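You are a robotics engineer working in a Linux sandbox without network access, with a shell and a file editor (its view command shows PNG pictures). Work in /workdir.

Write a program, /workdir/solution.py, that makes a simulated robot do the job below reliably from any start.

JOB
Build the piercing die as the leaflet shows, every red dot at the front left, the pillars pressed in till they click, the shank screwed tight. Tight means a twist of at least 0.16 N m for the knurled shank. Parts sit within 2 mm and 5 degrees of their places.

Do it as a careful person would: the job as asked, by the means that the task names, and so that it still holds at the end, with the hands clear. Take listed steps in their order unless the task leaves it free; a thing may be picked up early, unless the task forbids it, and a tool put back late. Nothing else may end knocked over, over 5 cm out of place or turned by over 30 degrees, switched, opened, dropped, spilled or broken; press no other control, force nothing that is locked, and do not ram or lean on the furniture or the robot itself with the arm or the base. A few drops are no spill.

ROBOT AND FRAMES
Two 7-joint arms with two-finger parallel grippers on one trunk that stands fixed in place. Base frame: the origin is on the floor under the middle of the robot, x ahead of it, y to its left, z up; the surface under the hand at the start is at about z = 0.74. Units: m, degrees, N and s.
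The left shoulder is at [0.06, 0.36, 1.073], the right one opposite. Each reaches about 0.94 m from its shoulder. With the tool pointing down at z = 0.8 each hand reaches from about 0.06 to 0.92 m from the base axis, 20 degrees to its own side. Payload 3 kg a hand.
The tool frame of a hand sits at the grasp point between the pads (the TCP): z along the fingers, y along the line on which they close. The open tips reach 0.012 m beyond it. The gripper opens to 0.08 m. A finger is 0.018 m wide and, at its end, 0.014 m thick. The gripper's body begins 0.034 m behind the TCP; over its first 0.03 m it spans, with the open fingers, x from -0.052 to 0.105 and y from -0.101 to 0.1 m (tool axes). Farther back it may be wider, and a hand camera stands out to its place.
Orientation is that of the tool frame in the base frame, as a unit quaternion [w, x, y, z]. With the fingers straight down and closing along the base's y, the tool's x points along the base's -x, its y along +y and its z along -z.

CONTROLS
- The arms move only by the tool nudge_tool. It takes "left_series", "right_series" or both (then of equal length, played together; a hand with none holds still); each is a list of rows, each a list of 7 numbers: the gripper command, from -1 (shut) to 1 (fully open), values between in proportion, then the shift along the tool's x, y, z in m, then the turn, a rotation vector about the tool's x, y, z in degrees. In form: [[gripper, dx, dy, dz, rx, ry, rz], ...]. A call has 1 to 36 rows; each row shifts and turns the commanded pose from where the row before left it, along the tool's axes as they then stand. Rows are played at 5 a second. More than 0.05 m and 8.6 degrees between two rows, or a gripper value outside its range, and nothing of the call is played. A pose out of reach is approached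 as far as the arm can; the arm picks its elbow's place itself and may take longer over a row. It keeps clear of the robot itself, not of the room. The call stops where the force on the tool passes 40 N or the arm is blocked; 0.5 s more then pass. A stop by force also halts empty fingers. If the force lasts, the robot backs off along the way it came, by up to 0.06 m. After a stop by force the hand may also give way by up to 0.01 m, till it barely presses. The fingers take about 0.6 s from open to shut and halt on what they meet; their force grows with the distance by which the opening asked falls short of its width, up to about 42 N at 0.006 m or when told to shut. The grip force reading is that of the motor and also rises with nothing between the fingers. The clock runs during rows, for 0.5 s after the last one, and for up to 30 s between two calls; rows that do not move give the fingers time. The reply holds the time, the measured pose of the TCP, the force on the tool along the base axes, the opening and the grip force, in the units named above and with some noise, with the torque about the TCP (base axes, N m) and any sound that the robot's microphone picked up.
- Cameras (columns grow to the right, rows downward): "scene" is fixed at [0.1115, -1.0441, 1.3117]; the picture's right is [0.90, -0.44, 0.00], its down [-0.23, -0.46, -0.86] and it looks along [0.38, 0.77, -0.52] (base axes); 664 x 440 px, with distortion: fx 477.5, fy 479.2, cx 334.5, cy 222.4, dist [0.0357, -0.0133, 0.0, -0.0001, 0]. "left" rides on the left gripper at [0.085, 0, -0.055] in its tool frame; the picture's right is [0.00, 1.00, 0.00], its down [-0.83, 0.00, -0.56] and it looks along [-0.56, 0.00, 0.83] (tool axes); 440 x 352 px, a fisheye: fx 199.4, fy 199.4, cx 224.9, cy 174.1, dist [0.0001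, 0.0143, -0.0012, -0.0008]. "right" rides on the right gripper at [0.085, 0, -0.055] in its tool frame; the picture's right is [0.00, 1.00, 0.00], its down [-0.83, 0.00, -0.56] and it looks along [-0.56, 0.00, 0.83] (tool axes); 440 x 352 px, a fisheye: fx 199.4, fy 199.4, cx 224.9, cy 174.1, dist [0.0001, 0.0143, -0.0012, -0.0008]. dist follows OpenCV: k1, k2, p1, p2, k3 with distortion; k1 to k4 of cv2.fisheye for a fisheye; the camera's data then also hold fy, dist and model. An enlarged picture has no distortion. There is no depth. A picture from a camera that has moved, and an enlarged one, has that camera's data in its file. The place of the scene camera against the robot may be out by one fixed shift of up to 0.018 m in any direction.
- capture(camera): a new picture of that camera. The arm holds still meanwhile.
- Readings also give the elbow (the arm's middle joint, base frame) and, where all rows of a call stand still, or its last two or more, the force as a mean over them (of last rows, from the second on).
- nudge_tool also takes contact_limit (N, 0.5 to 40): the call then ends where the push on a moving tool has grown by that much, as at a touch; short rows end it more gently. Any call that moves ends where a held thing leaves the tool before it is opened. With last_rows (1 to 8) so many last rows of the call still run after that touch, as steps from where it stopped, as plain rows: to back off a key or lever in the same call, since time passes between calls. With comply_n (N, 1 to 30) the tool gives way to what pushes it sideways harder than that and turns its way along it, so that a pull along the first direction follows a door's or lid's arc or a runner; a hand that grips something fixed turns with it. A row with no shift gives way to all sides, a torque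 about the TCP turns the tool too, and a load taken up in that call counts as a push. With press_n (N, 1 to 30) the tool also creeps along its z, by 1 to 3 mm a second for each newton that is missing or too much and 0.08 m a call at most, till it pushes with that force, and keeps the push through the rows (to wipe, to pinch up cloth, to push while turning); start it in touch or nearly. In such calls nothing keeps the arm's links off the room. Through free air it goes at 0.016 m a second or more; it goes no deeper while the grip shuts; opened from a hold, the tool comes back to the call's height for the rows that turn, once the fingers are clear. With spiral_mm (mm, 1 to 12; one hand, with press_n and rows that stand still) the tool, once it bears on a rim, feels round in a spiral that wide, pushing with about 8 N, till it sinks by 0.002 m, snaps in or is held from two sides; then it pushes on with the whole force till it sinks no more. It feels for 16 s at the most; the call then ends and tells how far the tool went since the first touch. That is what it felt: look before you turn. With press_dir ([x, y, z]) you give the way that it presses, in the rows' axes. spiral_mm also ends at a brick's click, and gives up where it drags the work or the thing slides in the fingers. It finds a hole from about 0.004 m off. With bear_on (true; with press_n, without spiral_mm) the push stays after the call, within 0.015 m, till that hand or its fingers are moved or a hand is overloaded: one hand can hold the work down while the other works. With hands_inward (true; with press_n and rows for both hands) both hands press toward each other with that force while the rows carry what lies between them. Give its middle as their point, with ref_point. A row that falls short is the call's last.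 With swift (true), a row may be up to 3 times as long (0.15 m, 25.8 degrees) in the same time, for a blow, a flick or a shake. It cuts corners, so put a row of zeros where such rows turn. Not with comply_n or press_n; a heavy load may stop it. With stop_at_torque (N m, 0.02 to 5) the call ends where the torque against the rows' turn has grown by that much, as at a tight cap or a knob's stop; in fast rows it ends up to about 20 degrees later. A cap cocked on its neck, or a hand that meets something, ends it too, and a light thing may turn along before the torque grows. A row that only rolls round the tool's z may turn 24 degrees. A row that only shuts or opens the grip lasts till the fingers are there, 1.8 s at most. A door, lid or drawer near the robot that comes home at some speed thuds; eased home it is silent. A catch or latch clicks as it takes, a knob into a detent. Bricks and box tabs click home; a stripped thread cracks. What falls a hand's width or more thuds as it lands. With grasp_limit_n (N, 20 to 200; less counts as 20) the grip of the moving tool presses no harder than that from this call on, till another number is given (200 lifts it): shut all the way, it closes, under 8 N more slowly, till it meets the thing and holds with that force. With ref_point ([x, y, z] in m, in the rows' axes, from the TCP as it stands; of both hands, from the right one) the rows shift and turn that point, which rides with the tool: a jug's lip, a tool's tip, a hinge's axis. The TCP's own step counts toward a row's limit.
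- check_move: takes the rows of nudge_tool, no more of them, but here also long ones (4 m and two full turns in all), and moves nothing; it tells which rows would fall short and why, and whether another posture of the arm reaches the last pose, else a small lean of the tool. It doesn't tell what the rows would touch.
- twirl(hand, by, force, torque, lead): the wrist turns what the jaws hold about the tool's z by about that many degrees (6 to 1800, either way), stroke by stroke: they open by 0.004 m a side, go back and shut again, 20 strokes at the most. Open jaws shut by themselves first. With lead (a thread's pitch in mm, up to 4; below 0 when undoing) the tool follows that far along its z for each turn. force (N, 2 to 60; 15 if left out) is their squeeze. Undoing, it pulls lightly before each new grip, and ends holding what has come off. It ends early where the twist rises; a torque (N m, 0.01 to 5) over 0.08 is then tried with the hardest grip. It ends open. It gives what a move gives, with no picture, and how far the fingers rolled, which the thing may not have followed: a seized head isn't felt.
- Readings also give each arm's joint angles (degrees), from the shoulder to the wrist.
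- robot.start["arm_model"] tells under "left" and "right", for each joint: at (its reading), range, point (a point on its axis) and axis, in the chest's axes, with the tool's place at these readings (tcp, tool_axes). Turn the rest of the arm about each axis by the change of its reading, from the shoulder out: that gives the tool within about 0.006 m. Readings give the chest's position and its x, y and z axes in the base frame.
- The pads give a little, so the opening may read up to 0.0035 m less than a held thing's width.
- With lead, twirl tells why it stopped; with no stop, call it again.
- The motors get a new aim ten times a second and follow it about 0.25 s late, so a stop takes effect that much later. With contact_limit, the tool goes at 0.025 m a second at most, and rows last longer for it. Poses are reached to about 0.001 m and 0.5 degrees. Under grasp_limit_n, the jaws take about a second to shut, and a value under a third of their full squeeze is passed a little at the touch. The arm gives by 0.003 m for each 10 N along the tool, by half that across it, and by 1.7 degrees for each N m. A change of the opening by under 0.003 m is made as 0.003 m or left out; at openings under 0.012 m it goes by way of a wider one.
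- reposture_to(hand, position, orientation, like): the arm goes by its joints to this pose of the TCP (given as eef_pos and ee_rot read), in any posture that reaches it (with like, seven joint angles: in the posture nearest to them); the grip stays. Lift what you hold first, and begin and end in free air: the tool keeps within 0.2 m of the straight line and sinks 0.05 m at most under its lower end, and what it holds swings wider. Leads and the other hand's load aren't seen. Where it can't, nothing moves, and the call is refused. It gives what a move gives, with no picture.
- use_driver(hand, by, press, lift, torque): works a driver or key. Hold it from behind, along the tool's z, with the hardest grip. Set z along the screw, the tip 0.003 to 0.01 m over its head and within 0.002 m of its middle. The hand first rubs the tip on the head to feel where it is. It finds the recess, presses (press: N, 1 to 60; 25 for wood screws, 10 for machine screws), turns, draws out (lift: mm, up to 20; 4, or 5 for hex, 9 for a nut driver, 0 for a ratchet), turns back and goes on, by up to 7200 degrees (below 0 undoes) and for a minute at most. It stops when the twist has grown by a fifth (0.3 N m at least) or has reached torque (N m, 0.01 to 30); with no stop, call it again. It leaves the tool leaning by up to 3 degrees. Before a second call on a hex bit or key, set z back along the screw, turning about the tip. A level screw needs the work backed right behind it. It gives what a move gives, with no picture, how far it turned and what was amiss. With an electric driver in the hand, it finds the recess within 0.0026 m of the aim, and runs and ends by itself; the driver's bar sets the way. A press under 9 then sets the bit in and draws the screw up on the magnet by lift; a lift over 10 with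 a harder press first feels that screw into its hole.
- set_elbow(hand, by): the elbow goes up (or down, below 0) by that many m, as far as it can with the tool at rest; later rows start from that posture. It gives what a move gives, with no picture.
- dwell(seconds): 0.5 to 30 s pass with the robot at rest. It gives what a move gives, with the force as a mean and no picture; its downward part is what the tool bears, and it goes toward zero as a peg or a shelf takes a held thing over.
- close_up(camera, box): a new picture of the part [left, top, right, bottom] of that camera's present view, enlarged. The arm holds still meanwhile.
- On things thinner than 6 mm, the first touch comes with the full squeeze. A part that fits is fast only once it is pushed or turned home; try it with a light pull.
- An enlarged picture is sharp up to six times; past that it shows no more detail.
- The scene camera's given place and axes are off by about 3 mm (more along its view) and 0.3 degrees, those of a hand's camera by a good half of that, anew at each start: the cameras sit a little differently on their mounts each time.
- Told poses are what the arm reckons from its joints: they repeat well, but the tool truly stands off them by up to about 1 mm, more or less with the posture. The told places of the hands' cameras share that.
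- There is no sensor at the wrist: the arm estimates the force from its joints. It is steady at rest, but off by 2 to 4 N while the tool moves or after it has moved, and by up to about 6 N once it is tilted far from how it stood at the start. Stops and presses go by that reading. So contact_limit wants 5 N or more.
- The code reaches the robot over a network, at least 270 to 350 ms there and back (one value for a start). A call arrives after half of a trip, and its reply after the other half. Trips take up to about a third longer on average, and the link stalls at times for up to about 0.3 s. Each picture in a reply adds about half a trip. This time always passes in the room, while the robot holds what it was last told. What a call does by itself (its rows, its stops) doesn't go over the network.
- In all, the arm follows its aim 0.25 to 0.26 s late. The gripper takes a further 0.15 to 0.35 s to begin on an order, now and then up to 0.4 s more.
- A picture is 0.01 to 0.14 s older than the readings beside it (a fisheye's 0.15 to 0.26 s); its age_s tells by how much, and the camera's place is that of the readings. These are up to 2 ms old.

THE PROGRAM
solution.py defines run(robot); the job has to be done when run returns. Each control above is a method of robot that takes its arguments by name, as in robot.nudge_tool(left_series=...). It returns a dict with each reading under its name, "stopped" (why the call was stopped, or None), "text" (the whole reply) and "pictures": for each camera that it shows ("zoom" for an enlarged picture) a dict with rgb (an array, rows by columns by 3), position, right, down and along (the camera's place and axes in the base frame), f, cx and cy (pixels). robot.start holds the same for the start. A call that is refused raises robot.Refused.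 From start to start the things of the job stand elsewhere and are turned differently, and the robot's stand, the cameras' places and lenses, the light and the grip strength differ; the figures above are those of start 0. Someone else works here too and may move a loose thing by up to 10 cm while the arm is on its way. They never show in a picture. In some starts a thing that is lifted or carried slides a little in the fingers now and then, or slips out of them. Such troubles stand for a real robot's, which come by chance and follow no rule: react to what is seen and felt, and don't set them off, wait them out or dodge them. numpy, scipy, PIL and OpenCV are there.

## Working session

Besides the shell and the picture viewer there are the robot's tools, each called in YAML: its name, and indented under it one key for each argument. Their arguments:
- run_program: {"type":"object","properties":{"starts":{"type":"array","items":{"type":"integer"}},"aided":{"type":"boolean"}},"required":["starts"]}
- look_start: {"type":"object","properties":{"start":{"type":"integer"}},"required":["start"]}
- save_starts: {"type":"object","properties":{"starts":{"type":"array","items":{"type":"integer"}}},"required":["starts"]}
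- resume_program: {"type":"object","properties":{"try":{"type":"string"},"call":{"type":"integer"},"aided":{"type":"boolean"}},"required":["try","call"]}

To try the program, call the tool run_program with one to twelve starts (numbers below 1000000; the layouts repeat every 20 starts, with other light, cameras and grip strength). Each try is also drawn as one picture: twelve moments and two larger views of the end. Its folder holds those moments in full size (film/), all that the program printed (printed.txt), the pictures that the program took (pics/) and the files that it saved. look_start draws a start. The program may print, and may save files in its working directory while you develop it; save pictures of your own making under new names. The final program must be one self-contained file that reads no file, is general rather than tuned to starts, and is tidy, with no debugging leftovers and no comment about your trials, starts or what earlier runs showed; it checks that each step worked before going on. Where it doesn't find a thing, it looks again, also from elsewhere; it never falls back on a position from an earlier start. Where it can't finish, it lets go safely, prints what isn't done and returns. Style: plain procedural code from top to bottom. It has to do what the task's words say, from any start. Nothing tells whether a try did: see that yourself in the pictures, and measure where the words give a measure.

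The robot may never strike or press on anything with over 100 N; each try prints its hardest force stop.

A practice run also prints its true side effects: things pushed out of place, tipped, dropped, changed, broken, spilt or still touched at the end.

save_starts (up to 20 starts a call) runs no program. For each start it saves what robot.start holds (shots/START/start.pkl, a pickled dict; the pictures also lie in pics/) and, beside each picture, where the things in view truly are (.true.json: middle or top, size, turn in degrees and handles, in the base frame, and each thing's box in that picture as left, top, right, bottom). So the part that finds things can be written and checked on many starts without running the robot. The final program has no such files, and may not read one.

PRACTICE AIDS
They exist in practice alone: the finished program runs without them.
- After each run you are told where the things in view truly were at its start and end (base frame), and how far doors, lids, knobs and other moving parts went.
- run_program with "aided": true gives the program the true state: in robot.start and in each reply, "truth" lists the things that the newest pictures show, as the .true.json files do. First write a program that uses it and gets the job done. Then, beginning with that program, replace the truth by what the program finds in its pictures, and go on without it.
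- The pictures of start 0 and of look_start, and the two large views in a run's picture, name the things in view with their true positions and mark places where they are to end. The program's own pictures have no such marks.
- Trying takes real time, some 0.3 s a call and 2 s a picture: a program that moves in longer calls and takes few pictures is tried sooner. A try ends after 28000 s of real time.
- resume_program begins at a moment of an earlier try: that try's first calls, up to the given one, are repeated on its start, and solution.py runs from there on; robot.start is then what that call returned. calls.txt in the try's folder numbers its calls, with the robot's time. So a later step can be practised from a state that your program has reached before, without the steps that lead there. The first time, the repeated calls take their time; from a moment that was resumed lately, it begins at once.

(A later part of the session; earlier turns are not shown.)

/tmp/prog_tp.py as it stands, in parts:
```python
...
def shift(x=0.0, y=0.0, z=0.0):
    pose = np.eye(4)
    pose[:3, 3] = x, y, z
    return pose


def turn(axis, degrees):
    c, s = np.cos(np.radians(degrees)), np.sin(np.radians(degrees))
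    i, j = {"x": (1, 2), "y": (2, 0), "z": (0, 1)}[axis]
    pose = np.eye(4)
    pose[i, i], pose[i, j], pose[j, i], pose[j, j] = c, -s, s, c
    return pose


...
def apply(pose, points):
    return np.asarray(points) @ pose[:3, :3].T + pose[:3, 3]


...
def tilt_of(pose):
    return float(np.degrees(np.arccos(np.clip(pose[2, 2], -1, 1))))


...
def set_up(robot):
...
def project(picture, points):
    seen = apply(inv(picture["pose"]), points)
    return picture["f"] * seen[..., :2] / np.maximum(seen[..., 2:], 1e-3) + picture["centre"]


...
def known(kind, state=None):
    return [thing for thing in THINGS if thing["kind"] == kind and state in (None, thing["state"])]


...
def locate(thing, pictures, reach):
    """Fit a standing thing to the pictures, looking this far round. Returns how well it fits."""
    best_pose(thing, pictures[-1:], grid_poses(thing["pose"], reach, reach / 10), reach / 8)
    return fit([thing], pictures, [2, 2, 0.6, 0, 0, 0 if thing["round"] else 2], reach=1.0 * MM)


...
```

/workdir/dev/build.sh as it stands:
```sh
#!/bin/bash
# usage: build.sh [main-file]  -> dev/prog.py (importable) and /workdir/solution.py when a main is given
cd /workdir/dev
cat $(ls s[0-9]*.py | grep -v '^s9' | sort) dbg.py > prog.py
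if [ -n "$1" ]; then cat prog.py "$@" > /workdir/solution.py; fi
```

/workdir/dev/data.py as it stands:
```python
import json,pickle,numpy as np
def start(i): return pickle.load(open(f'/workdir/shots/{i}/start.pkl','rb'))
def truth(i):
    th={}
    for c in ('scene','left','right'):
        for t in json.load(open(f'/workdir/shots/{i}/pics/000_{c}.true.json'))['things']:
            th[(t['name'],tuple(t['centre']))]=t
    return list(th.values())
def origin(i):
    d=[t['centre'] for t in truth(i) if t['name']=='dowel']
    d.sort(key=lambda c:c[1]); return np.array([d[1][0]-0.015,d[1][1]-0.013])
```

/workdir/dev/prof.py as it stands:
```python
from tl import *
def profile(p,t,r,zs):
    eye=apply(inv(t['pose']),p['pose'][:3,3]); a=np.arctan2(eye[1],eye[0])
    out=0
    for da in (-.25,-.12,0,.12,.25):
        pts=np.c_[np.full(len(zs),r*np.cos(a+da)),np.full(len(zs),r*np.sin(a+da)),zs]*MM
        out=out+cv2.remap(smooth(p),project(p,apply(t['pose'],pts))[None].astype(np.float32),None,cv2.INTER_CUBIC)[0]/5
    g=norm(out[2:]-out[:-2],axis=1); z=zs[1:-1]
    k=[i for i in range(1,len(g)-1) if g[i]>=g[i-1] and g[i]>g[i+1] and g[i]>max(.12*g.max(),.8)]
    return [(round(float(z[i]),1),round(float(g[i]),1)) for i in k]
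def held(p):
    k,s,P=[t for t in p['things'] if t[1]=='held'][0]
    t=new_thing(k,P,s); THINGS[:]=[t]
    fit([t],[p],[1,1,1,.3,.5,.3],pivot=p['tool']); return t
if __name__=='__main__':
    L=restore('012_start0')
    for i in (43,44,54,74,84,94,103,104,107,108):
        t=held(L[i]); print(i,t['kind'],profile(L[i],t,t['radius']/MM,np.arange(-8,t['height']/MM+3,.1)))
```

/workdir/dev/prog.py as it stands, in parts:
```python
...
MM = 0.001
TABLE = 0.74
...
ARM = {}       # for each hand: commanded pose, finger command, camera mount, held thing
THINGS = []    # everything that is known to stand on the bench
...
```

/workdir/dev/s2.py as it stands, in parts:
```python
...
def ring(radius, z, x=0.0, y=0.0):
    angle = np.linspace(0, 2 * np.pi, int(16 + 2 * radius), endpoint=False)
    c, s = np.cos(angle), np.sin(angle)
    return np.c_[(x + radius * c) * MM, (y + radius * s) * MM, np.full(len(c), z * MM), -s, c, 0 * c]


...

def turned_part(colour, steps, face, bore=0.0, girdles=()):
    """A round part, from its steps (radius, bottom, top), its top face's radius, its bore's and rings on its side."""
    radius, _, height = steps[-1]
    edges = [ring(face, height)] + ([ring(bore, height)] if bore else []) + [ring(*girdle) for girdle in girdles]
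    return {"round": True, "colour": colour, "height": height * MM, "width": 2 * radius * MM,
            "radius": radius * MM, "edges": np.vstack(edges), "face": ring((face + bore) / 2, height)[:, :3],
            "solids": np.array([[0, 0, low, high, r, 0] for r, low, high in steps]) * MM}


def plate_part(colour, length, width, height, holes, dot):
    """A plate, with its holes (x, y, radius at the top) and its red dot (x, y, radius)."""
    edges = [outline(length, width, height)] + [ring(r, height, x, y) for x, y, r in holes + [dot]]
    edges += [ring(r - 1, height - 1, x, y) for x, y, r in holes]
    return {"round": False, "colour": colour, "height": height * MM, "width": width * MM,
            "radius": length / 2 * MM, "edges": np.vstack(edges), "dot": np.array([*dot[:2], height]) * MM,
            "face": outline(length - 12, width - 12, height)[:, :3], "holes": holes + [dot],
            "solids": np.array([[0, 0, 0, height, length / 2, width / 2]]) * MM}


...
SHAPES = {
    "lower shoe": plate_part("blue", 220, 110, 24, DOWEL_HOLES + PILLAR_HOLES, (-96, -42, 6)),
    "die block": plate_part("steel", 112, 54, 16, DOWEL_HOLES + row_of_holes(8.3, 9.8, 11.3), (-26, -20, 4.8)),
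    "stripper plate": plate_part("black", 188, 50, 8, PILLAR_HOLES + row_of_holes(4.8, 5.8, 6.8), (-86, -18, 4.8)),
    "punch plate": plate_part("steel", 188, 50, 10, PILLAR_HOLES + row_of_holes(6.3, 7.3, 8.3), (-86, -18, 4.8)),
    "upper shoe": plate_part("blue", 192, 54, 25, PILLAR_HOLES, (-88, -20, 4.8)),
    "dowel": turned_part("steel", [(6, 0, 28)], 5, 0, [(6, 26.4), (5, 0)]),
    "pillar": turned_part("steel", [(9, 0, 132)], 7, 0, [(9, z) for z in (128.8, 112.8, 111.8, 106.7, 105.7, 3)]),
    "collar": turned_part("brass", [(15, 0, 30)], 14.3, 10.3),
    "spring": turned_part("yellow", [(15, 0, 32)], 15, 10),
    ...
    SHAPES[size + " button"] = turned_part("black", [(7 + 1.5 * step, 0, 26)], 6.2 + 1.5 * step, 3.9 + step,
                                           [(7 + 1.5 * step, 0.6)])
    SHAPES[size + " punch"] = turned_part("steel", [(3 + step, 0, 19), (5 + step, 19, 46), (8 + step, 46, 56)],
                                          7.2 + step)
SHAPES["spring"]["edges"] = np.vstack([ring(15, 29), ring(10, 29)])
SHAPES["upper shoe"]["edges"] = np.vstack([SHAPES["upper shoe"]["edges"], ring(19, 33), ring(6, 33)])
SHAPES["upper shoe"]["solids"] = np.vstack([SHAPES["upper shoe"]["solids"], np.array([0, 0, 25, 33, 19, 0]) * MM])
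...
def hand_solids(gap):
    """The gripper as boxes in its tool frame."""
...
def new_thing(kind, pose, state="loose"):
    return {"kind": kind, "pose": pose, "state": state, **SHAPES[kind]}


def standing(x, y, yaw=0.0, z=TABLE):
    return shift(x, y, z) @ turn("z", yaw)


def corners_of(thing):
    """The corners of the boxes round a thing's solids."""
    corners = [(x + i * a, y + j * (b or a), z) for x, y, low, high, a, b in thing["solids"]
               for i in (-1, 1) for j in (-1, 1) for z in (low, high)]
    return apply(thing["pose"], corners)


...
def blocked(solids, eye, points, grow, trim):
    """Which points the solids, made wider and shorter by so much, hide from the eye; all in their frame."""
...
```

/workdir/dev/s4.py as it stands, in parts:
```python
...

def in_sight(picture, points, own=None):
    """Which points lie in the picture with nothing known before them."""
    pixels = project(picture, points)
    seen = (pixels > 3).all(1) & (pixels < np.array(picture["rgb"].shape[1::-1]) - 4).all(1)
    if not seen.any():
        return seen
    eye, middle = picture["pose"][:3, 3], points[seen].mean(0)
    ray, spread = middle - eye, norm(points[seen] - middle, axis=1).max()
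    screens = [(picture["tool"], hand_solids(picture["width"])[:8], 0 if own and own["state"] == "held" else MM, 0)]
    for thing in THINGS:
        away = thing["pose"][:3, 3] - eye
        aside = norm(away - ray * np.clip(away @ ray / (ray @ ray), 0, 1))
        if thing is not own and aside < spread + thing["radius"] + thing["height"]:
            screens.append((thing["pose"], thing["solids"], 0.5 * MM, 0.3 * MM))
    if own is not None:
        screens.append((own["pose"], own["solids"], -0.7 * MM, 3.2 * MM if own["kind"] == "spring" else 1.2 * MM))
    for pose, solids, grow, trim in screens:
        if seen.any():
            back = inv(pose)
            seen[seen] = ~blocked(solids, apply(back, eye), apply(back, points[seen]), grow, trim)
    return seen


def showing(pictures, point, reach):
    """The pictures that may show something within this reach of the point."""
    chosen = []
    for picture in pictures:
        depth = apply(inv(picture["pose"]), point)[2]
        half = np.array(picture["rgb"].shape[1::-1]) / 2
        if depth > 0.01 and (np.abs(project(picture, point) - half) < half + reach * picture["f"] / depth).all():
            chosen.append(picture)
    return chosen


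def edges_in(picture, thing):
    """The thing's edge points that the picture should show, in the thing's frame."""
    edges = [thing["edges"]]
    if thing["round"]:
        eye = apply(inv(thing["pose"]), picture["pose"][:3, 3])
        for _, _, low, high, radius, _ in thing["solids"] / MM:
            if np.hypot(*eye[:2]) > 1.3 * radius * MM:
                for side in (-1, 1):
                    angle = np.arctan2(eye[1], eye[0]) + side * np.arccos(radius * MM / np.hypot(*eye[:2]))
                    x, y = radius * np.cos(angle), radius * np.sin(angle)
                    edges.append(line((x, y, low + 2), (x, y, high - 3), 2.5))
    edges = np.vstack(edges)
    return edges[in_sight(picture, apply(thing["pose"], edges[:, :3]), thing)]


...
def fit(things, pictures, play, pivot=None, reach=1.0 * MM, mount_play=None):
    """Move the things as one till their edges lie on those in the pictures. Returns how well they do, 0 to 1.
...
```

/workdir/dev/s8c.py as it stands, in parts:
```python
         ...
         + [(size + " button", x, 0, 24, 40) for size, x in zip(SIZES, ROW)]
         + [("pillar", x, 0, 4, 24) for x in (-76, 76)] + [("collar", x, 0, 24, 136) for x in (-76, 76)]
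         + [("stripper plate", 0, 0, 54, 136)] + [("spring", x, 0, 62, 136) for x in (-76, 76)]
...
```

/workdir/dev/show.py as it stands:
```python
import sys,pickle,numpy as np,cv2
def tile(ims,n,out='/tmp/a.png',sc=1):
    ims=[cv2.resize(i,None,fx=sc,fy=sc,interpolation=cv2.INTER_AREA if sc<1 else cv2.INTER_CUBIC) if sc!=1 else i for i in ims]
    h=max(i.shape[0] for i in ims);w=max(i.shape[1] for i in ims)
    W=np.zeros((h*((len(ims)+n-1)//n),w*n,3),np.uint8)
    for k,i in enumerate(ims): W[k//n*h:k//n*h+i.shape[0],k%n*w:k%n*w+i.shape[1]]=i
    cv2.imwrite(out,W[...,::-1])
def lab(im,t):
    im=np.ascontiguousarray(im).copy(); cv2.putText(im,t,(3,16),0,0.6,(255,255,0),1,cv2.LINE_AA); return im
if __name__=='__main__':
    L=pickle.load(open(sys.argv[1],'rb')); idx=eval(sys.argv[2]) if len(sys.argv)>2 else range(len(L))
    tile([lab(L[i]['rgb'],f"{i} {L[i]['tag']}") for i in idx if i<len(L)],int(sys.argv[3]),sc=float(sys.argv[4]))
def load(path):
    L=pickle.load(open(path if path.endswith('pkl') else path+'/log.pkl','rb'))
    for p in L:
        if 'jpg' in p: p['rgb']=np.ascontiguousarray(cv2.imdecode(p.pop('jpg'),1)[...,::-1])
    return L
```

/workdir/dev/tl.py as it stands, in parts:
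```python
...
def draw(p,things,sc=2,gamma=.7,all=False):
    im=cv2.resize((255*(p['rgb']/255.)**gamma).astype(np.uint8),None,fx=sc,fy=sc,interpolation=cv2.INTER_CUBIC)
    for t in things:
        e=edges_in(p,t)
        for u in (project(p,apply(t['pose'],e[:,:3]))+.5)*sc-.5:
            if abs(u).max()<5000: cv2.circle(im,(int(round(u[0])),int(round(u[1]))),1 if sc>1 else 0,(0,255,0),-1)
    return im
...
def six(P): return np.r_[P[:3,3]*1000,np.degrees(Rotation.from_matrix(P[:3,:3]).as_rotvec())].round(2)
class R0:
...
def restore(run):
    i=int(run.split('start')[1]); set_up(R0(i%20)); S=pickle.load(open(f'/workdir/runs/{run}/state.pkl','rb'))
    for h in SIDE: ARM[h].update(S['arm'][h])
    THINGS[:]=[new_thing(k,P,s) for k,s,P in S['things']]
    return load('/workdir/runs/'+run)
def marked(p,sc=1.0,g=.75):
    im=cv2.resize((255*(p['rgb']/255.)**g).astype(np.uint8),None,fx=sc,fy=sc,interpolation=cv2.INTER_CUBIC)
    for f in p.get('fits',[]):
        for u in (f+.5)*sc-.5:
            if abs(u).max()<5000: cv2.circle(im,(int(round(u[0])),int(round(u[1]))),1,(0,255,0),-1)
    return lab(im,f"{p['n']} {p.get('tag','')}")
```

resume_program:
  try: "014_start3"
  call: 318

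```text
start 3: the program ran to its end; ended at 657 s after 29 calls; force stops 0; side effects: pd stripper is still touched; picture: runs/016_start3/film.png
truly, at the start (base frame, m): dowel middle [0.665, -0.037, 0.775], turned -90.0 degrees; stop collar middle [0.546, 0.102, 0.755], turned 42.0 degrees; pillar spring middle [0.468, -0.465, 0.756], turned -61.0 degrees; dowel middle [0.665, -0.083, 0.775], turned -90.0 degrees; stop collar middle [0.712, 0.141, 0.755], turned -79.0 degrees; pillar spring middle [0.504, -0.399, 0.756], turned 58.0 degrees; small die button middle [0.411, -0.03, 0.753], turned -68.0 degrees; small punch middle [0.456, -0.374, 0.768], turned -13.0 degrees; medium die button middle [0.444, -0.233, 0.753], turned 52.0 degrees; medium punch middle [0.545, -0.645, 0.768], turned 128.0 degrees; large die button middle [0.469, -0.076, 0.753], turned 165.0 degrees; large punch middle [0.75, -0.391, 0.768], turned 26.0 degrees; die block middle [0.542, -0.023, 0.748], turned -111.0 degrees; stripper plate middle [0.547, 0.212, 0.744], turned -176.0 degrees; punch plate middle [0.681, -0.816, 0.745], turned 156.0 degrees; upper die shoe middle [0.798, -0.631, 0.756], turned 71.0 degrees
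truly, at the end (base frame, m): stop collar middle [0.625, -0.214, 0.779], turned 12.0 degrees; pillar spring middle [0.468, -0.465, 0.756], turned -61.0 degrees; stop collar middle [0.625, -0.366, 0.779], turned -107.0 degrees; pillar spring middle [0.504, -0.399, 0.756], turned 58.0 degrees; small die button middle [0.626, -0.265, 0.777], turned -97.0 degrees; small punch middle [0.456, -0.374, 0.768], turned -13.0 degrees; medium die button middle [0.626, -0.289, 0.777], turned 130.0 degrees; medium punch middle [0.545, -0.645, 0.768], turned 128.0 degrees; large die button middle [0.626, -0.314, 0.777], turned -134.0 degrees; large punch middle [0.75, -0.391, 0.768], turned 26.0 degrees; die block middle [0.625, -0.289, 0.772], turned -90.0 degrees; stripper plate middle [0.625, -0.288, 0.9], turned -90.0 degrees; punch plate middle [0.681, -0.816, 0.745], turned 156.0 degrees; upper die shoe middle [0.798, -0.631, 0.756], turned 71.0 degrees; guide pillar middle [0.625, -0.366, 0.811], turned -121.0 degrees; guide pillar middle [0.625, -0.214, 0.811], turned -120.0 degrees
up e 0.1 -0.5 -0.4 F 0.6 -0.3 7.5 a 0.0 0.0 0.0
dn e 0.3 -0.8 0.0 F 0.2 0.2 4.0 a 0.0 0.0 0.0
up e 0.5 -0.7 0.1 F -0.5 -0.2 6.5 a 0.0 0.0 0.0
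dn e 0.8 -0.7 0.0 F -0.1 0.1 3.3 a 0.0 0.0 0.0
up e 0.1 -0.3 0.4 F 0.2 1.2 7.0 a 0.0 0.0 0.0
dn e 0.3 -0.6 -0.2 F -0.0 1.0 3.8 a 0.0 0.0 0.0
up e 0.6 -0.8 -0.2 F 0.1 -0.6 7.0 a 0.0 0.0 0.0
zero e 0.6 -0.7 0.2 F 0.2 -0.4 6.9 a 0.0 0.0 0.0
zero e 0.6 -0.7 0.2 F 0.1 -0.4 6.9 a 0.0 0.0 0.0
x.3 e 0.3 -0.7 0.2 F 0.2 -0.5 6.9 a 0.0 0.0 0.0
x.3 e 0.0 -0.7 0.2 F 0.1 -0.5 6.9 a 0.0 0.0 0.0
x.3 e -0.3 -0.7 0.2 F 0.1 -0.5 7.0 a 0.0 0.0 0.0
x.3 e 0.5 -1.1 -0.1 F -0.4 -0.1 6.6 a 0.0 0.0 0.0
x.3 e 0.1 -1.0 -0.1 F -0.4 0.1 6.6 a 0.0 0.0 0.0
x.3 e 0.2 -0.6 0.0 F -0.6 -0.1 5.3 a 0.0 0.0 0.0
dn2 e 0.1 -0.6 0.0 F -0.5 -0.3 4.7 a 0.0 0.0 0.0
dn2 e 0.2 -0.9 0.1 F -1.0 -0.6 4.3 a 0.0 0.0 0.0
dn2 e 0.6 -0.7 0.5 F -0.6 -0.5 4.2 a 0.0 0.0 0.0
dn2 e 0.6 -0.8 -0.2 F -0.7 -0.7 4.1 a 0.0 0.0 0.0
dn2 e 0.7 -0.7 -0.2 F -1.0 -1.2 4.1 a 0.0 0.0 0.0
dn2 e 0.1 -0.3 0.8 F -0.3 -1.5 4.1 a -0.1 0.1 -0.0
x-.5dn3 e 0.5 -0.5 0.6 F -0.1 -0.8 4.2 a 0.0 0.0 0.0
x-.5dn3 e 0.2 0.2 0.5 F 1.0 -0.8 4.0 a 0.0 0.0 0.0
x-.5dn3 e 0.4 -0.9 0.2 F 0.4 -0.7 5.1 a 0.0 0.0 0.0
x-.5dn3 e 0.2 -0.4 0.0 F 0.6 -1.4 4.1 a 0.0 0.0 0.0
up e 0.4 -0.6 0.3 F 0.1 -0.1 5.8 a 0.0 0.0 0.0
dn cl e 0.2 -0.2 -0.2 F -1.1 -0.1 4.3 a 0.0 0.0 0.0
up e 0.6 -0.7 0.0 F -0.1 -0.9 6.4 a 0.0 0.0 0.0
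dn cl e 0.7 -0.5 0.0 F -0.2 -0.2 3.7 a 0.0 0.0 0.0
```

```bash
cd /workdir/dev
cat > /tmp/q.py <<'E'
import sys; sys.path.insert(0,'/workdir/dev')
from tl import *
L=load('/workdir/runs/014_start0')
for i in (155,159,175,176): L[i]['fits']=[]
tile([marked(L[i],1.05) for i in (155,159,174,176)],4)
E
python3 /tmp/q.py
```

```text
(no output)
```

View /tmp/a.png

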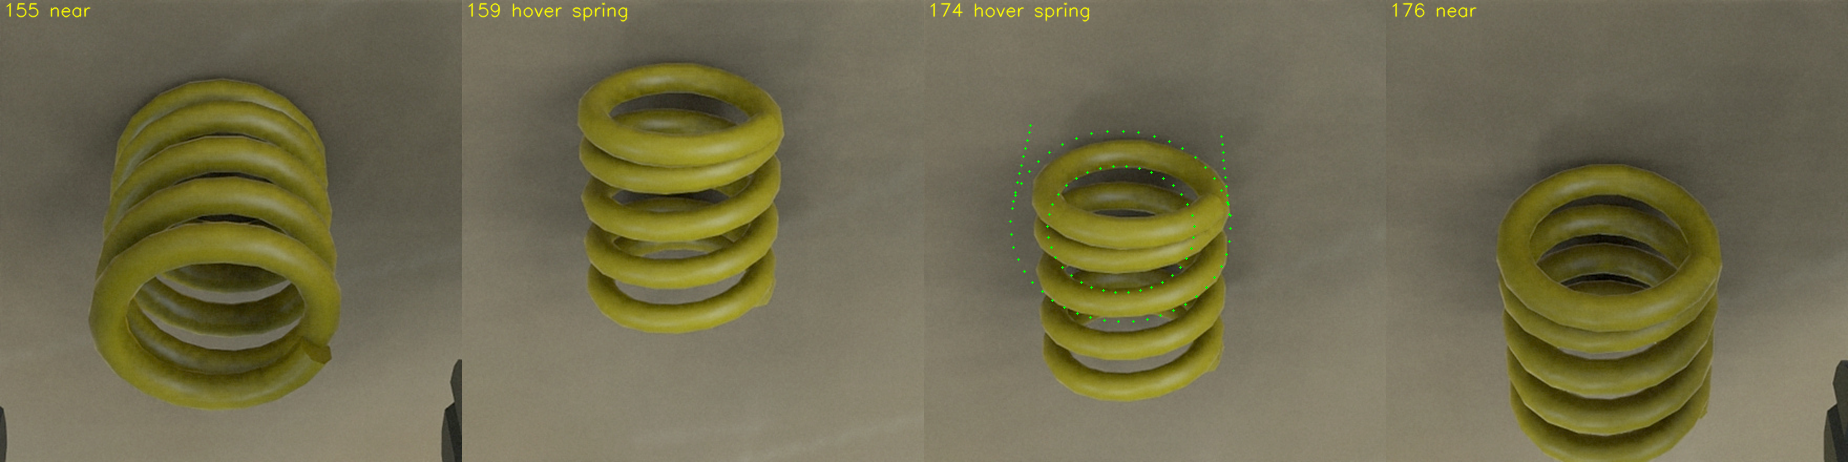

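```bash
cd /workdir/dev; cat > /tmp/q.py <<'E'
import sys; sys.path.insert(0,'/workdir/dev')
from prof import *
L=load('/workdir/runs/014_start3'); set_up(R0(3)); S=[]
for p in L:
    if p.get('tag')=='hold':
        k=[t for t in p['things'] if t[1]=='held'][0][0]
        if 'punch' in k.split()[-1] or k=='collar': S.append(p['n'])
print(S)
for i in S:
    t=held(L[i]); print(i,t['kind'],[ (r,profile(L[i],t,r,np.arange(a-3,b+3,.1))) for _,_,a,b,r,_ in t['solids']/MM])
tile([marked(L[i],1.0) for i in (S[1],S[-3],S[-2],S[-1])],4)
E
python3 /tmp/q.py | sed 's/np.float64//g'
```

```text
[121, 122, 124, 133, 134, 136, 180, 181, 183, 189]
121 collar [((15.0), [(-0.4, 8.8), (0.4, 11.5), (29.0, 32.5), (30.5, 66.8)])]
122 collar [((15.0), [(-2.7, 10.2), (0.6, 50.6), (29.0, 11.0), (30.5, 14.0)])]
124 collar [((15.0), [(-1.9, 3.3), (-1.3, 3.1), (0.6, 15.1), (29.0, 6.6), (30.5, 21.3), (30.9, 4.4), (31.7, 3.5)])]
133 collar [((15.0), [(-0.4, 12.6), (0.2, 16.3), (5.9, 3.6), (14.4, 3.3), (15.6, 3.3), (15.9, 3.4), (27.6, 5.1), (29.1, 7.0), (30.3, 27.3), (31.8, 20.1)])]
134 collar [((15.0), [(0.4, 49.7), (29.1, 24.0), (30.2, 57.7), (31.8, 82.6)])]
136 collar [((15.0), [(0.4, 19.7), (29.1, 25.9), (30.2, 56.5), (31.8, 81.0)])]
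180 small punch [((3.0), [(-2.3, 2.5), (-1.9, 2.4), (-1.6, 2.3), (-0.5, 7.7), (0.3, 9.9), (6.2, 1.6), (6.8, 1.4), (8.1, 1.5), (8.6, 1.3), (14.7, 2.1), (15.2, 1.7), (15.7, 1.9), (16.2, 2.6), (16.7, 1.4), (17.6, 1.7), (18.7, 1.2), (19.1, 1.3), (19.7, 1.4), (20.3, 1.3)]), ((5.0), [(43.5, 24.7), (43.9, 27.5)]), ((8.0), [(46.2, 23.8), (46.6, 23.1), (54.7, 9.0), (56.6, 10.7), (57.1, 4.3), (57.8, 3.2)])]
181 small punch [((3.0), [(0.8, 1.0), (1.3, 1.0), (2.1, 1.1), (2.8, 0.9), (3.8, 0.8), (5.8, 1.2), (6.8, 0.9), (9.2, 1.1), (11.1, 0.9), (11.6, 1.5), (11.8, 1.5), (14.0, 1.0), (14.5, 0.9), (15.9, 1.2), (16.8, 1.3), (18.4, 2.1), (20.1, 1.4), (21.1, 1.1), (21.6, 1.1)]), ((5.0), [(19.3, 1.3), (20.7, 1.8), (24.7, 1.2), (25.7, 1.7), (26.4, 1.1), (28.5, 1.3), (31.4, 2.0), (32.6, 1.1), (34.0, 1.1), (34.7, 1.3), (36.0, 1.1), (37.7, 1.5), (39.3, 1.7), (40.0, 1.2), (41.9, 1.3), (42.5, 1.8), (44.2, 1.1), (45.1, 1.3), (45.5, 1.6), (46.4, 2.1), (47.0, 1.7), (47.6, 3.9), (48.2, 8.6)]), ((8.0), [(46.8, 2.6), (50.2, 5.3), (50.9, 5.1), (51.7, 15.3), (52.0, 8.1), (52.8, 21.4)])]
183 small punch [((3.0), [(-1.9, 1.1), (-1.5, 0.8), (-1.2, 1.1), (0.9, 0.9), (2.1, 1.8), (2.8, 1.7), (3.1, 1.4), (3.3, 1.3), (4.1, 1.4), (6.9, 1.4), (8.8, 0.8), (9.9, 1.4), (13.7, 1.3), (14.3, 1.2), (16.0, 3.0), (16.8, 1.4), (18.2, 1.0), (19.9, 1.0), (20.9, 1.9), (21.5, 2.6)]), ((5.0), [(16.7, 1.1), (17.7, 1.5), (18.4, 2.2), (19.2, 1.4), (20.6, 2.4), (22.2, 1.4), (23.0, 1.7), (24.1, 2.9), (25.1, 0.9), (26.1, 2.5), (26.7, 4.1), (27.9, 0.9), (28.3, 0.9), (29.1, 3.0), (30.1, 1.4), (30.5, 1.3), (32.3, 2.0), (32.7, 3.2), (33.1, 1.0), (33.5, 1.5), (34.1, 1.2), (34.8, 3.3), (35.4, 2.1), (35.7, 1.7), (36.8, 1.3), (37.4, 1.6), (38.0, 1.1), (38.7, 1.1), (39.1, 3.0), (39.6, 2.5), (39.9, 2.3), (40.7, 2.7), (41.7, 0.8), (42.2, 1.3), (42.5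, 1.1), (42.8, 1.2), (43.2, 3.4), (43.7, 1.6), (44.1, 2.1), (44.7, 1.3), (45.2, 1.9), (45.7, 1.0), (46.2, 1.8), (46.6, 1.0), (47.2, 1.6), (48.0, 4.2), (48.5, 2.9)]), ((8.0), [(50.8, 4.8), (51.2, 5.8), (51.7, 4.9), (52.2, 7.0), (52.6, 7.1), (53.9, 18.0), (57.8, 18.6), (58.2, 36.4)])]
189 medium punch [((4.0), [(-2.2, 1.5), (-1.7, 2.2), (-0.3, 8.7), (0.4, 9.2), (6.8, 1.3), (7.3, 1.4), (9.4, 1.6), (14.9, 1.8), (15.4, 1.4), (19.3, 1.2), (19.6, 1.1)]), ((6.0), [(43.6, 27.9), (43.9, 36.9)]), ((9.0), [(46.2, 26.4), (46.6, 40.1), (54.7, 12.4), (56.6, 54.2)])]
```

View /tmp/a.png

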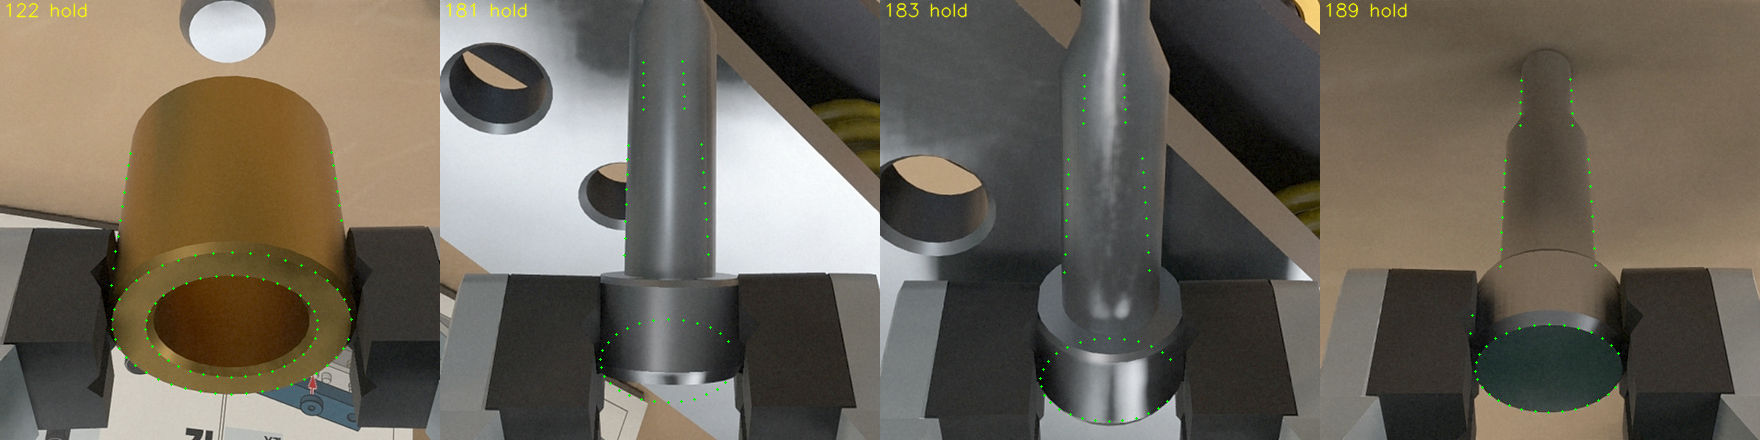

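```bash
cd /workdir; cat > solution.py <<'E'
import numpy as np
from scipy.spatial.transform import Rotation
def run(robot):
    def pose(r):
        w,x,y,z=r["right_ee_rot"]; return np.array(r["right_eef_pos"])*1000,Rotation.from_quat([x,y,z,w])
    p0,R0=pose(robot.start); out=[]; last=[robot.start]
    def go(tag,d,n=1,rest=0,a=(0,0,0),**o):
        r=robot.nudge_tool(right_series=[[-1,*(np.array(d)/n/1000),*(np.array(a)/n)]]*n+[[-1,0,0,0,0,0,0]]*rest,**o)
        p,R=pose(r); last[0]=r
        e=R0.inv().apply(p-p0); F=R0.inv().apply(r["right_force"]); a=np.degrees((R0.inv()*R).as_rotvec())
        if tag: out.append(f"{tag} at {e[0]:.1f} {e[1]:.1f} {e[2]:.1f} F {F[0]:.1f} {F[1]:.1f} {F[2]:.1f} a {a[0]:.1f} {a[1]:.1f} {a[2]:.1f} {(r['stopped'] or '')[:50]}")
    def to(x,y,z,tag=""):
        p,R=pose(last[0]); go(tag,R.inv().apply(p0+R0.apply([x,y,z])-p),4,a=np.degrees((R.inv()*R0).as_rotvec()))
    for x,y,c in ((1.8,0,2),(0.6,0,2),(3.0,0,2),(1.8,1.2,2),(1.8,-1.5,2),(0,0,1.2),(3.6,0,1.2),(0.6,0,3)):
        to(x,y,0,f"-- {x} {y} c{c}")
        go("in",[0,0,22],22,comply_n=c,contact_limit=10)
        go("on",[0,0,20],5,contact_limit=10)
        p,R=pose(last[0]); e=R0.inv().apply(p-p0); to(e[0],e[1],0)
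        robot.close_up(camera="right",box=[140,0,310,200])
    print("\n".join(out))
E
```

```text
(no output)
```

resume_program:
  try: "014_start3"
  call: 318

```text
start 3: the program ran to its end; ended at 694 s after 40 calls; force stops 0; side effects: none; picture: runs/017_start3/film.png
truly, at the start (base frame, m): dowel middle [0.665, -0.037, 0.775], turned -90.0 degrees; stop collar middle [0.546, 0.102, 0.755], turned 42.0 degrees; pillar spring middle [0.468, -0.465, 0.756], turned -61.0 degrees; dowel middle [0.665, -0.083, 0.775], turned -90.0 degrees; stop collar middle [0.712, 0.141, 0.755], turned -79.0 degrees; pillar spring middle [0.504, -0.399, 0.756], turned 58.0 degrees; small die button middle [0.411, -0.03, 0.753], turned -68.0 degrees; small punch middle [0.456, -0.374, 0.768], turned -13.0 degrees; medium die button middle [0.444, -0.233, 0.753], turned 52.0 degrees; medium punch middle [0.545, -0.645, 0.768], turned 128.0 degrees; large die button middle [0.469, -0.076, 0.753], turned 165.0 degrees; large punch middle [0.75, -0.391, 0.768], turned 26.0 degrees; die block middle [0.542, -0.023, 0.748], turned -111.0 degrees; stripper plate middle [0.547, 0.212, 0.744], turned -176.0 degrees; punch plate middle [0.681, -0.816, 0.745], turned 156.0 degrees; upper die shoe middle [0.798, -0.631, 0.756], turned 71.0 degrees
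truly, at the end (base frame, m): stop collar middle [0.625, -0.214, 0.779], turned 12.0 degrees; pillar spring middle [0.468, -0.465, 0.756], turned -61.0 degrees; stop collar middle [0.625, -0.366, 0.779], turned -107.0 degrees; pillar spring middle [0.504, -0.399, 0.756], turned 58.0 degrees; small die button middle [0.626, -0.265, 0.777], turned -97.0 degrees; small punch middle [0.456, -0.374, 0.768], turned -13.0 degrees; medium die button middle [0.626, -0.289, 0.777], turned 130.0 degrees; medium punch middle [0.545, -0.645, 0.768], turned 128.0 degrees; large die button middle [0.626, -0.314, 0.777], turned -134.0 degrees; large punch middle [0.75, -0.391, 0.768], turned 26.0 degrees; die block middle [0.625, -0.289, 0.772], turned -90.0 degrees; stripper plate middle [0.625, -0.289, 0.865], turned -90.0 degrees; punch plate middle [0.681, -0.816, 0.745], turned 156.0 degrees; upper die shoe middle [0.798, -0.631, 0.756], turned 71.0 degrees; guide pillar middle [0.625, -0.366, 0.811], turned -121.0 degrees; guide pillar middle [0.625, -0.214, 0.811], turned -120.0 degrees
-- 1.8 0 c2 at 2.6 -0.2 0.8 F 0.5 -0.1 4.6 a 0.0 0.0 0.0 
in at 2.3 -0.3 21.7 F 1.0 3.2 3.3 a -0.3 0.8 0.4 
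on at 2.3 0.1 42.2 F -0.7 0.0 4.2 a -0.2 1.1 0.3 
-- 0.6 0 c2 at 0.4 0.5 -0.4 F 0.6 -0.1 -0.8 a 0.2 0.0 0.0 
in at 0.5 0.3 8.9 F -0.2 1.0 -2.5 a -0.2 0.3 -0.0 stopped in row 14 (right hand): the force on the t
on at 0.4 0.3 8.9 F -0.3 0.8 -1.5 a -0.2 0.3 -0.2 stopped in row 3 (right hand): the force on the to
-- 3.0 0 c2 at 4.1 -0.7 -0.6 F -1.8 -0.2 0.1 a -0.2 0.2 0.3 
in at 3.8 -0.1 8.5 F -1.3 -0.1 -1.6 a -0.2 0.0 0.3 stopped in row 14 (right hand): the force on the t
on at 3.8 -0.1 8.5 F -0.8 -0.6 -0.1 a -0.2 0.0 0.3 stopped in row 3 (right hand): the force on the to
-- 1.8 1.2 c2 at 3.0 0.8 -0.3 F 0.8 -1.1 0.5 a -0.2 -0.0 -0.2 
in at 3.0 1.4 8.7 F 0.5 -0.0 -2.9 a 0.1 0.7 -0.2 stopped in row 14 (right hand): the force on the t
on at 3.0 1.5 8.7 F -0.4 -0.2 -1.1 a 0.1 0.7 -0.2 stopped in row 3 (right hand): the force on the to
-- 1.8 -1.5 c2 at 2.1 -2.1 0.0 F 0.4 -0.1 -0.7 a 0.0 -0.2 0.3 
in at 2.2 -2.0 8.6 F 0.3 -0.2 -1.8 a 0.3 0.0 -0.0 stopped in row 14 (right hand): the force on the t
on at 2.1 -2.1 8.6 F 0.2 -0.5 -0.5 a 0.3 0.0 -0.0 stopped in row 3 (right hand): the force on the to
-- 0 0 c1.2 at -0.3 -0.4 -0.5 F -0.1 -0.8 0.0 a 0.1 -0.6 0.0 
in at 0.4 -0.4 8.9 F 0.7 0.2 -2.5 a 0.3 0.0 -0.0 stopped in row 15 (right hand): the force on the t
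on at 0.0 -0.2 9.0 F 0.1 -0.4 -0.8 a 0.3 0.0 -0.0 stopped in row 3 (right hand): the force on the to
-- 3.6 0 c1.2 at 4.1 -0.2 0.4 F -1.0 -0.6 0.5 a -0.0 0.2 -0.0 
in at 3.9 -0.3 8.4 F 0.0 -0.6 -2.6 a -0.0 0.2 -0.0 stopped in row 14 (right hand): the force on the t
on at 3.8 -0.3 8.4 F -0.3 -1.2 -0.9 a -0.0 0.2 -0.0 stopped in row 3 (right hand): the force on the to
-- 0.6 0 c3 at 0.5 -0.9 -0.3 F 0.3 -1.6 1.2 a -0.0 0.2 -0.0 
in at 0.9 -0.7 9.0 F 0.6 -0.4 -1.9 a -0.0 0.2 -0.0 stopped in row 13 (right hand): the force on the t
on at 0.9 -0.6 8.9 F 0.7 -0.7 -0.7 a -0.0 0.2 -0.0 stopped in row 3 (right hand): the force on the to
```

```bash
cd /workdir; cat > solution.py <<'E'
import numpy as np
from scipy.spatial.transform import Rotation
def run(robot):
    def pose(r):
        w,x,y,z=r["right_ee_rot"]; return np.array(r["right_eef_pos"])*1000,Rotation.from_quat([x,y,z,w])
    p0,R0=pose(robot.start); out=[]; last=[robot.start]
    def go(tag,d,n=1,rest=0,a=(0,0,0),**o):
        r=robot.nudge_tool(right_series=[[-1,*(np.array(d)/n/1000),*(np.array(a)/n)]]*n+[[-1,0,0,0,0,0,0]]*rest,**o)
        p,R=pose(r); last[0]=r
        e=R0.inv().apply(p-p0); F=R0.inv().apply(r["right_force"]); T=R0.inv().apply(r["right_torque"]); a=np.degrees((R0.inv()*R).as_rotvec())
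        if tag: out.append(f"{tag} at {e[0]:.1f} {e[1]:.1f} {e[2]:.1f} F {F[0]:.1f} {F[1]:.1f} {F[2]:.1f} Ty {T[1]:.2f} a {a[0]:.1f} {a[1]:.1f} {a[2]:.1f} t {r['time']:.0f} {(r['stopped'] or '')[:50]}")
        return r["stopped"]
    def to(x,y,z,tag=""):
        p,R=pose(last[0]); go(tag,R.inv().apply(p0+R0.apply([x,y,z])-p),4,a=np.degrees((R.inv()*R0).as_rotvec()))
    for x,y,c in ((0.3,0,1),(3.3,0,1),(1.8,1.5,1),(1.8,-1.5,1),(-0.3,0,1),(0.3,0,2)):
        to(x,y,0,f"-- {x} {y} c{c}")
        for k in range(3): go("in",[0,0,5],10,comply_n=c,contact_limit=8)
        if go("on",[0,0,20],10,comply_n=c,contact_limit=8): break
        go("up",[0,0,-36],18,comply_n=1)
        robot.close_up(camera="right",box=[140,0,310,200])
        if last[0]["right_width"]<.04: break
    print("\n".join(out))
E
```

```text
(no output)
```

resume_program:
  try: "014_start3"
  call: 318

```text
start 3: the program ran to its end; ended at 639 s after 7 calls; force stops 0; side effects: none; picture: runs/018_start3/film.png
truly, at the start (base frame, m): dowel middle [0.665, -0.037, 0.775], turned -90.0 degrees; stop collar middle [0.546, 0.102, 0.755], turned 42.0 degrees; pillar spring middle [0.468, -0.465, 0.756], turned -61.0 degrees; dowel middle [0.665, -0.083, 0.775], turned -90.0 degrees; stop collar middle [0.712, 0.141, 0.755], turned -79.0 degrees; pillar spring middle [0.504, -0.399, 0.756], turned 58.0 degrees; small die button middle [0.411, -0.03, 0.753], turned -68.0 degrees; small punch middle [0.456, -0.374, 0.768], turned -13.0 degrees; medium die button middle [0.444, -0.233, 0.753], turned 52.0 degrees; medium punch middle [0.545, -0.645, 0.768], turned 128.0 degrees; large die button middle [0.469, -0.076, 0.753], turned 165.0 degrees; large punch middle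 [0.75, -0.391, 0.768], turned 26.0 degrees; die block middle [0.542, -0.023, 0.748], turned -111.0 degrees; stripper plate middle [0.547, 0.212, 0.744], turned -176.0 degrees; punch plate middle [0.681, -0.816, 0.745], turned 156.0 degrees; upper die shoe middle [0.798, -0.631, 0.756], turned 71.0 degrees
truly, at the end (base frame, m): stop collar middle [0.626, -0.214, 0.779], turned 13.0 degrees; pillar spring middle [0.468, -0.465, 0.756], turned -61.0 degrees; stop collar middle [0.626, -0.366, 0.779], turned -107.0 degrees; pillar spring middle [0.504, -0.399, 0.756], turned 58.0 degrees; small die button middle [0.627, -0.266, 0.777], turned -97.0 degrees; small punch middle [0.456, -0.374, 0.768], turned -13.0 degrees; medium die button middle [0.627, -0.289, 0.777], turned 130.0 degrees; medium punch middle [0.545, -0.645, 0.768], turned 128.0 degrees; large die button middle [0.627, -0.314, 0.777], turned -134.0 degrees; large punch middle [0.75, -0.391, 0.768], turned 26.0 degrees; die block middle [0.626, -0.29, 0.772], turned -90.0 degrees; stripper plate middle [0.626, -0.29, 0.86], turned -90.0 degrees; punch plate middle [0.681, -0.816, 0.745], turned 156.0 degrees; upper die shoe middle [0.798, -0.631, 0.756], turned 71.0 degrees; guide pillar middle [0.626, -0.366, 0.811], turned -121.0 degrees; guide pillar middle [0.626, -0.214, 0.811], turned -120.0 degrees
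-- 0.3 0 c1 at 0.1 -0.2 -0.1 F 0.6 0.6 3.6 Ty 0.01 a 0.0 0.0 0.0 t 623 
in at 0.6 -1.3 4.8 F 0.8 0.2 2.4 Ty 0.03 a -0.5 0.5 -0.0 t 626 
in at 1.9 -0.6 7.0 F 2.0 2.6 -0.0 Ty -0.13 a -0.6 0.4 0.3 t 628 
in at 2.1 -0.5 14.6 F 2.8 3.2 1.9 Ty -0.10 a -1.0 1.0 0.5 t 631 
on at 2.0 -0.2 35.8 F 1.2 3.3 2.9 Ty 0.11 a 0.1 2.0 0.6 t 634 
up at 0.6 -4.5 3.8 F 0.4 0.0 0.5 Ty -0.06 a 0.6 2.8 1.6 t 638 stopped in row 15 (right hand): the held thing lef
```

```bash
cd /workdir/dev; python3 - <<'E'
s=open('s2.py').read()
a=s.index('def turned_part'); b=s.index('def plate_part')
s=s[:a]+'''def turned_part(colour, steps, face, bore=0.0, girdles=()):
    """A round part, from its steps (radius, bottom, top), its top face's radius, its bore's and more rings on it."""
    radius, _, height = steps[-1]
    edges = [ring(face, height)] + ([ring(bore, height)] if bore else []) + [ring(*girdle) for girdle in girdles]
    return {"round": True, "colour": colour, "height": height * MM, "width": 2 * radius * MM,
            "radius": radius * MM, "edges": np.vstack(edges), "face": ring((face + bore) / 2, height)[:, :3],
            "solids": np.array([[0, 0, low, high, r, 0] for r, low, high in steps]) * MM}


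'''+s[b:]
s=s.replace('''"holes": holes + [dot],
''','''"holes": holes + [dot], "bores": holes,
''')
s=s.replace('''[(9, 0, 132)], 7, 0, [(9, z) for z in (128.8, 112.8, 111.8, 106.7, 105.7, 3)])''','''[(9, 0, 130)], 7, 0, [(9, z) for z in (126.8, 110.8, 109.8, 104.7, 103.7, 1)])''')
s=s.replace('[(15, 0, 30)], 14.3, 10.3)','[(15, 0, 30)], 14.3, 10.3, [(15, 0.5), (10.3, 0)])')
s=s.replace('''[(7 + 1.5 * step, 0.6)])''','''[(7 + 1.5 * step, 0.6), (3.9 + step, 0)])''')
s=s.replace('''[(3 + step, 0, 19), (5 + step, 19, 46), (8 + step, 46, 56)],
                                          7.2 + step)''','''[(3 + step, 0, 20), (5 + step, 20, 46), (8 + step, 46, 56)],
                                          7.2 + step, 0, [(3 + step, 0.4), (8 + step, 46.4), (8 + step, 54.7)])''')
s=s.replace('''SHAPES["spring"]["edges"] = np.vstack([ring(15, 29), ring(10, 29)])
''','''SHAPES["spring"]["coils"] = np.vstack([ring(12.6, 2.4), ring(12.6, 29.6)])
''')
s=s.replace('''def corners_of(thing):''','''def lying(kind, x, y, yaw, z=TABLE):
    """The pose of a round part that lies on its side with its middle over x, y and its top toward yaw."""
    solids, middle = SHAPES[kind]["solids"], SHAPES[kind]["height"] / 2
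    _, _, shoulder, _, radius, _ = solids[-1]
    slope = (radius - solids[0, 4]) / shoulder if shoulder > middle else 0.0
    return (standing(x, y, yaw, z + radius - slope * (shoulder - middle))
            @ turn("y", 90 - np.degrees(slope)) @ shift(z=-middle))


def is_lying(thing):
    return thing["round"] and tilt_of(thing["pose"]) > 45


def middle_of(thing):
    return apply(thing["pose"], [0, 0, thing["height"] / 2])


def corners_of(thing):''')
open('s2.py','w').write(s)

s=open('s4.py').read()
a=s.index('def in_sight'); b=s.index('def showing')
s=s[:a]+'''def through_bores(thing, eye, points):
    """Which points the eye sees through a hole in the plate; all in the plate's frame."""
    clear = np.zeros(len(points), bool)
    rays = (points - eye) / np.minimum(points[:, 2:] - eye[2], -1e-6)
    ends = [eye + rays * (np.maximum(z, points[:, 2:]) - eye[2]) for z in (0, thing["height"])]
    for x, y, radius in thing.get("bores", []):
        clear |= np.all([norm(end[:, :2] / MM - [x, y], axis=1) < radius - 1.6 for end in ends], axis=0)
    return clear


def in_sight(picture, points, own=None):
    """Which points lie in the picture with nothing known before them."""
    pixels = project(picture, points)
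    seen = (pixels > 3).all(1) & (pixels < np.array(picture["rgb"].shape[1::-1]) - 4).all(1)
    if not seen.any():
        return seen
    eye, middle = picture["pose"][:3, 3], points[seen].mean(0)
    ray, spread = middle - eye, norm(points[seen] - middle, axis=1).max()
    hand = {"pose": picture["tool"], "solids": hand_solids(picture["width"])[:8]}
    screens = [(hand, 0 if own and own["state"] == "held" else MM, 0)]
    for thing in THINGS:
        away = thing["pose"][:3, 3] - eye
        aside = norm(away - ray * np.clip(away @ ray / (ray @ ray), 0, 1))
        if thing is not own and aside < spread + thing["radius"] + thing["height"]:
            screens.append((thing, 0.5 * MM, 0.3 * MM))
    if own is not None:
        screens.append((own, -0.7 * MM, 5 * MM if "coils" in own else 1.2 * MM))
    for thing, grow, trim in screens:
        if seen.any():
            back = inv(thing["pose"])
            own_eye, own_points = apply(back, eye), apply(back, points[seen])
            hidden = blocked(thing["solids"], own_eye, own_points, grow, trim)
            if "bores" in thing and thing["state"] == "held" and thing is not own:
                hidden &= ~through_bores(thing, own_eye, own_points)
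            seen[seen] = ~hidden
    return seen


'''+s[b:]
s=s.replace('''        eye = apply(inv(thing["pose"]), picture["pose"][:3, 3])
''','''        eye = apply(inv(thing["pose"]), picture["pose"][:3, 3])
        if "coils" in thing:
            aside = np.cross(thing["coils"][:, 3:], thing["coils"][:, :3] - eye)
            aside = np.c_[2.4 * MM * aside / norm(aside, axis=1, keepdims=True), 0 * aside]
            edges = [thing["coils"] + aside, thing["coils"] - aside]
''')
open('s4.py','w').write(s)
s=open('s8c.py').read()
s=s.replace('("pillar", x, 0, 4, 24)','("pillar", x, 0, 6, 24)')
open('s8c.py','w').write(s)
E
./build.sh; cat > /tmp/q.py <<'E'
import sys; sys.path.insert(0,'/workdir/dev')
from tl import *
out=[]
def world(p):
    THINGS[:]=[new_thing(k,P@shift(z=2*MM*(k=='pillar')),s) for k,s,P in p['things']]
for run,idx in (('014_start3',(143,144,145,146)),('014_start0',(143,144,145,146))):
  L=restore(run); idx=[p['n'] for p in L if p.get('tag') in('hold','die') and any(t[0]=='stripper plate' and t[1]=='held' for t in p['things'])][1:]
  print(idx); world(L[idx[-1]]); shoe=known('lower shoe')[0]; pl=known('stripper plate')[0]; grip=inv(L[idx[-2]]['tool'])@[t for t in L[idx[-2]]['things'] if t[1]=='held'][0][2]
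  print('cal',six(inv(shoe['pose'])@ARM['right']['shoe']))
  for i in idx:
    p=L[i]; pl['pose']=p['tool']@grip
    for t in known('pillar'):
        P=t['pose']; e=edges_in(p,t)
        if len(e)>6:
            sc=fit([t],[p],[2,2,.3,0,0,0],reach=2*MM); print(i,len(e),round(sc,2),six(inv(shoe['pose'])@t['pose'])[:3])
            if i==idx[-2]: out.append(draw(p,[t,pl],1))
            t['pose']=P
L=restore('014_start0')
for i in (148,153,155):
    p=L[i]; world(p); t=min(known('spring'),key=lambda t:norm(t['pose'][:3,3]-p['tool'][:3,3]))
    print(round(locate(t,[p],3*MM),2),six(t['pose'])); 
    if i!=153: out.append(draw(p,[t],1))
tile(out,4)
E
python3 /tmp/q.py
```

```text
[143, 144, 145, 146]
cal [ 0.21 -0.11 -0.05  0.    0.    0.04]
143 48 0.6 [75.67  0.03  6.08]
144 48 0.57 [75.52  0.03  6.05]
145 20 0.58 [76.03 -0.08  5.99]
146 20 0.62 [76.   -0.05  5.98]
[142, 143, 144, 145]
cal [-0.13  0.16 -0.02  0.    0.    0.02]
142 40 0.65 [76.21  0.2   5.98]
143 42 0.56 [75.52  0.27  6.04]
144 20 0.62 [75.48  0.06  6.  ]
145 20 0.66 [75.43 -0.05  6.01]
0.34 [ 630.87 -476.83  739.35    0.      0.      0.08]
0.36 [ 430.25 -677.15  739.39    0.      0.      0.03]
0.42 [ 430.9  -678.03  738.74    0.      0.      0.03]
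```

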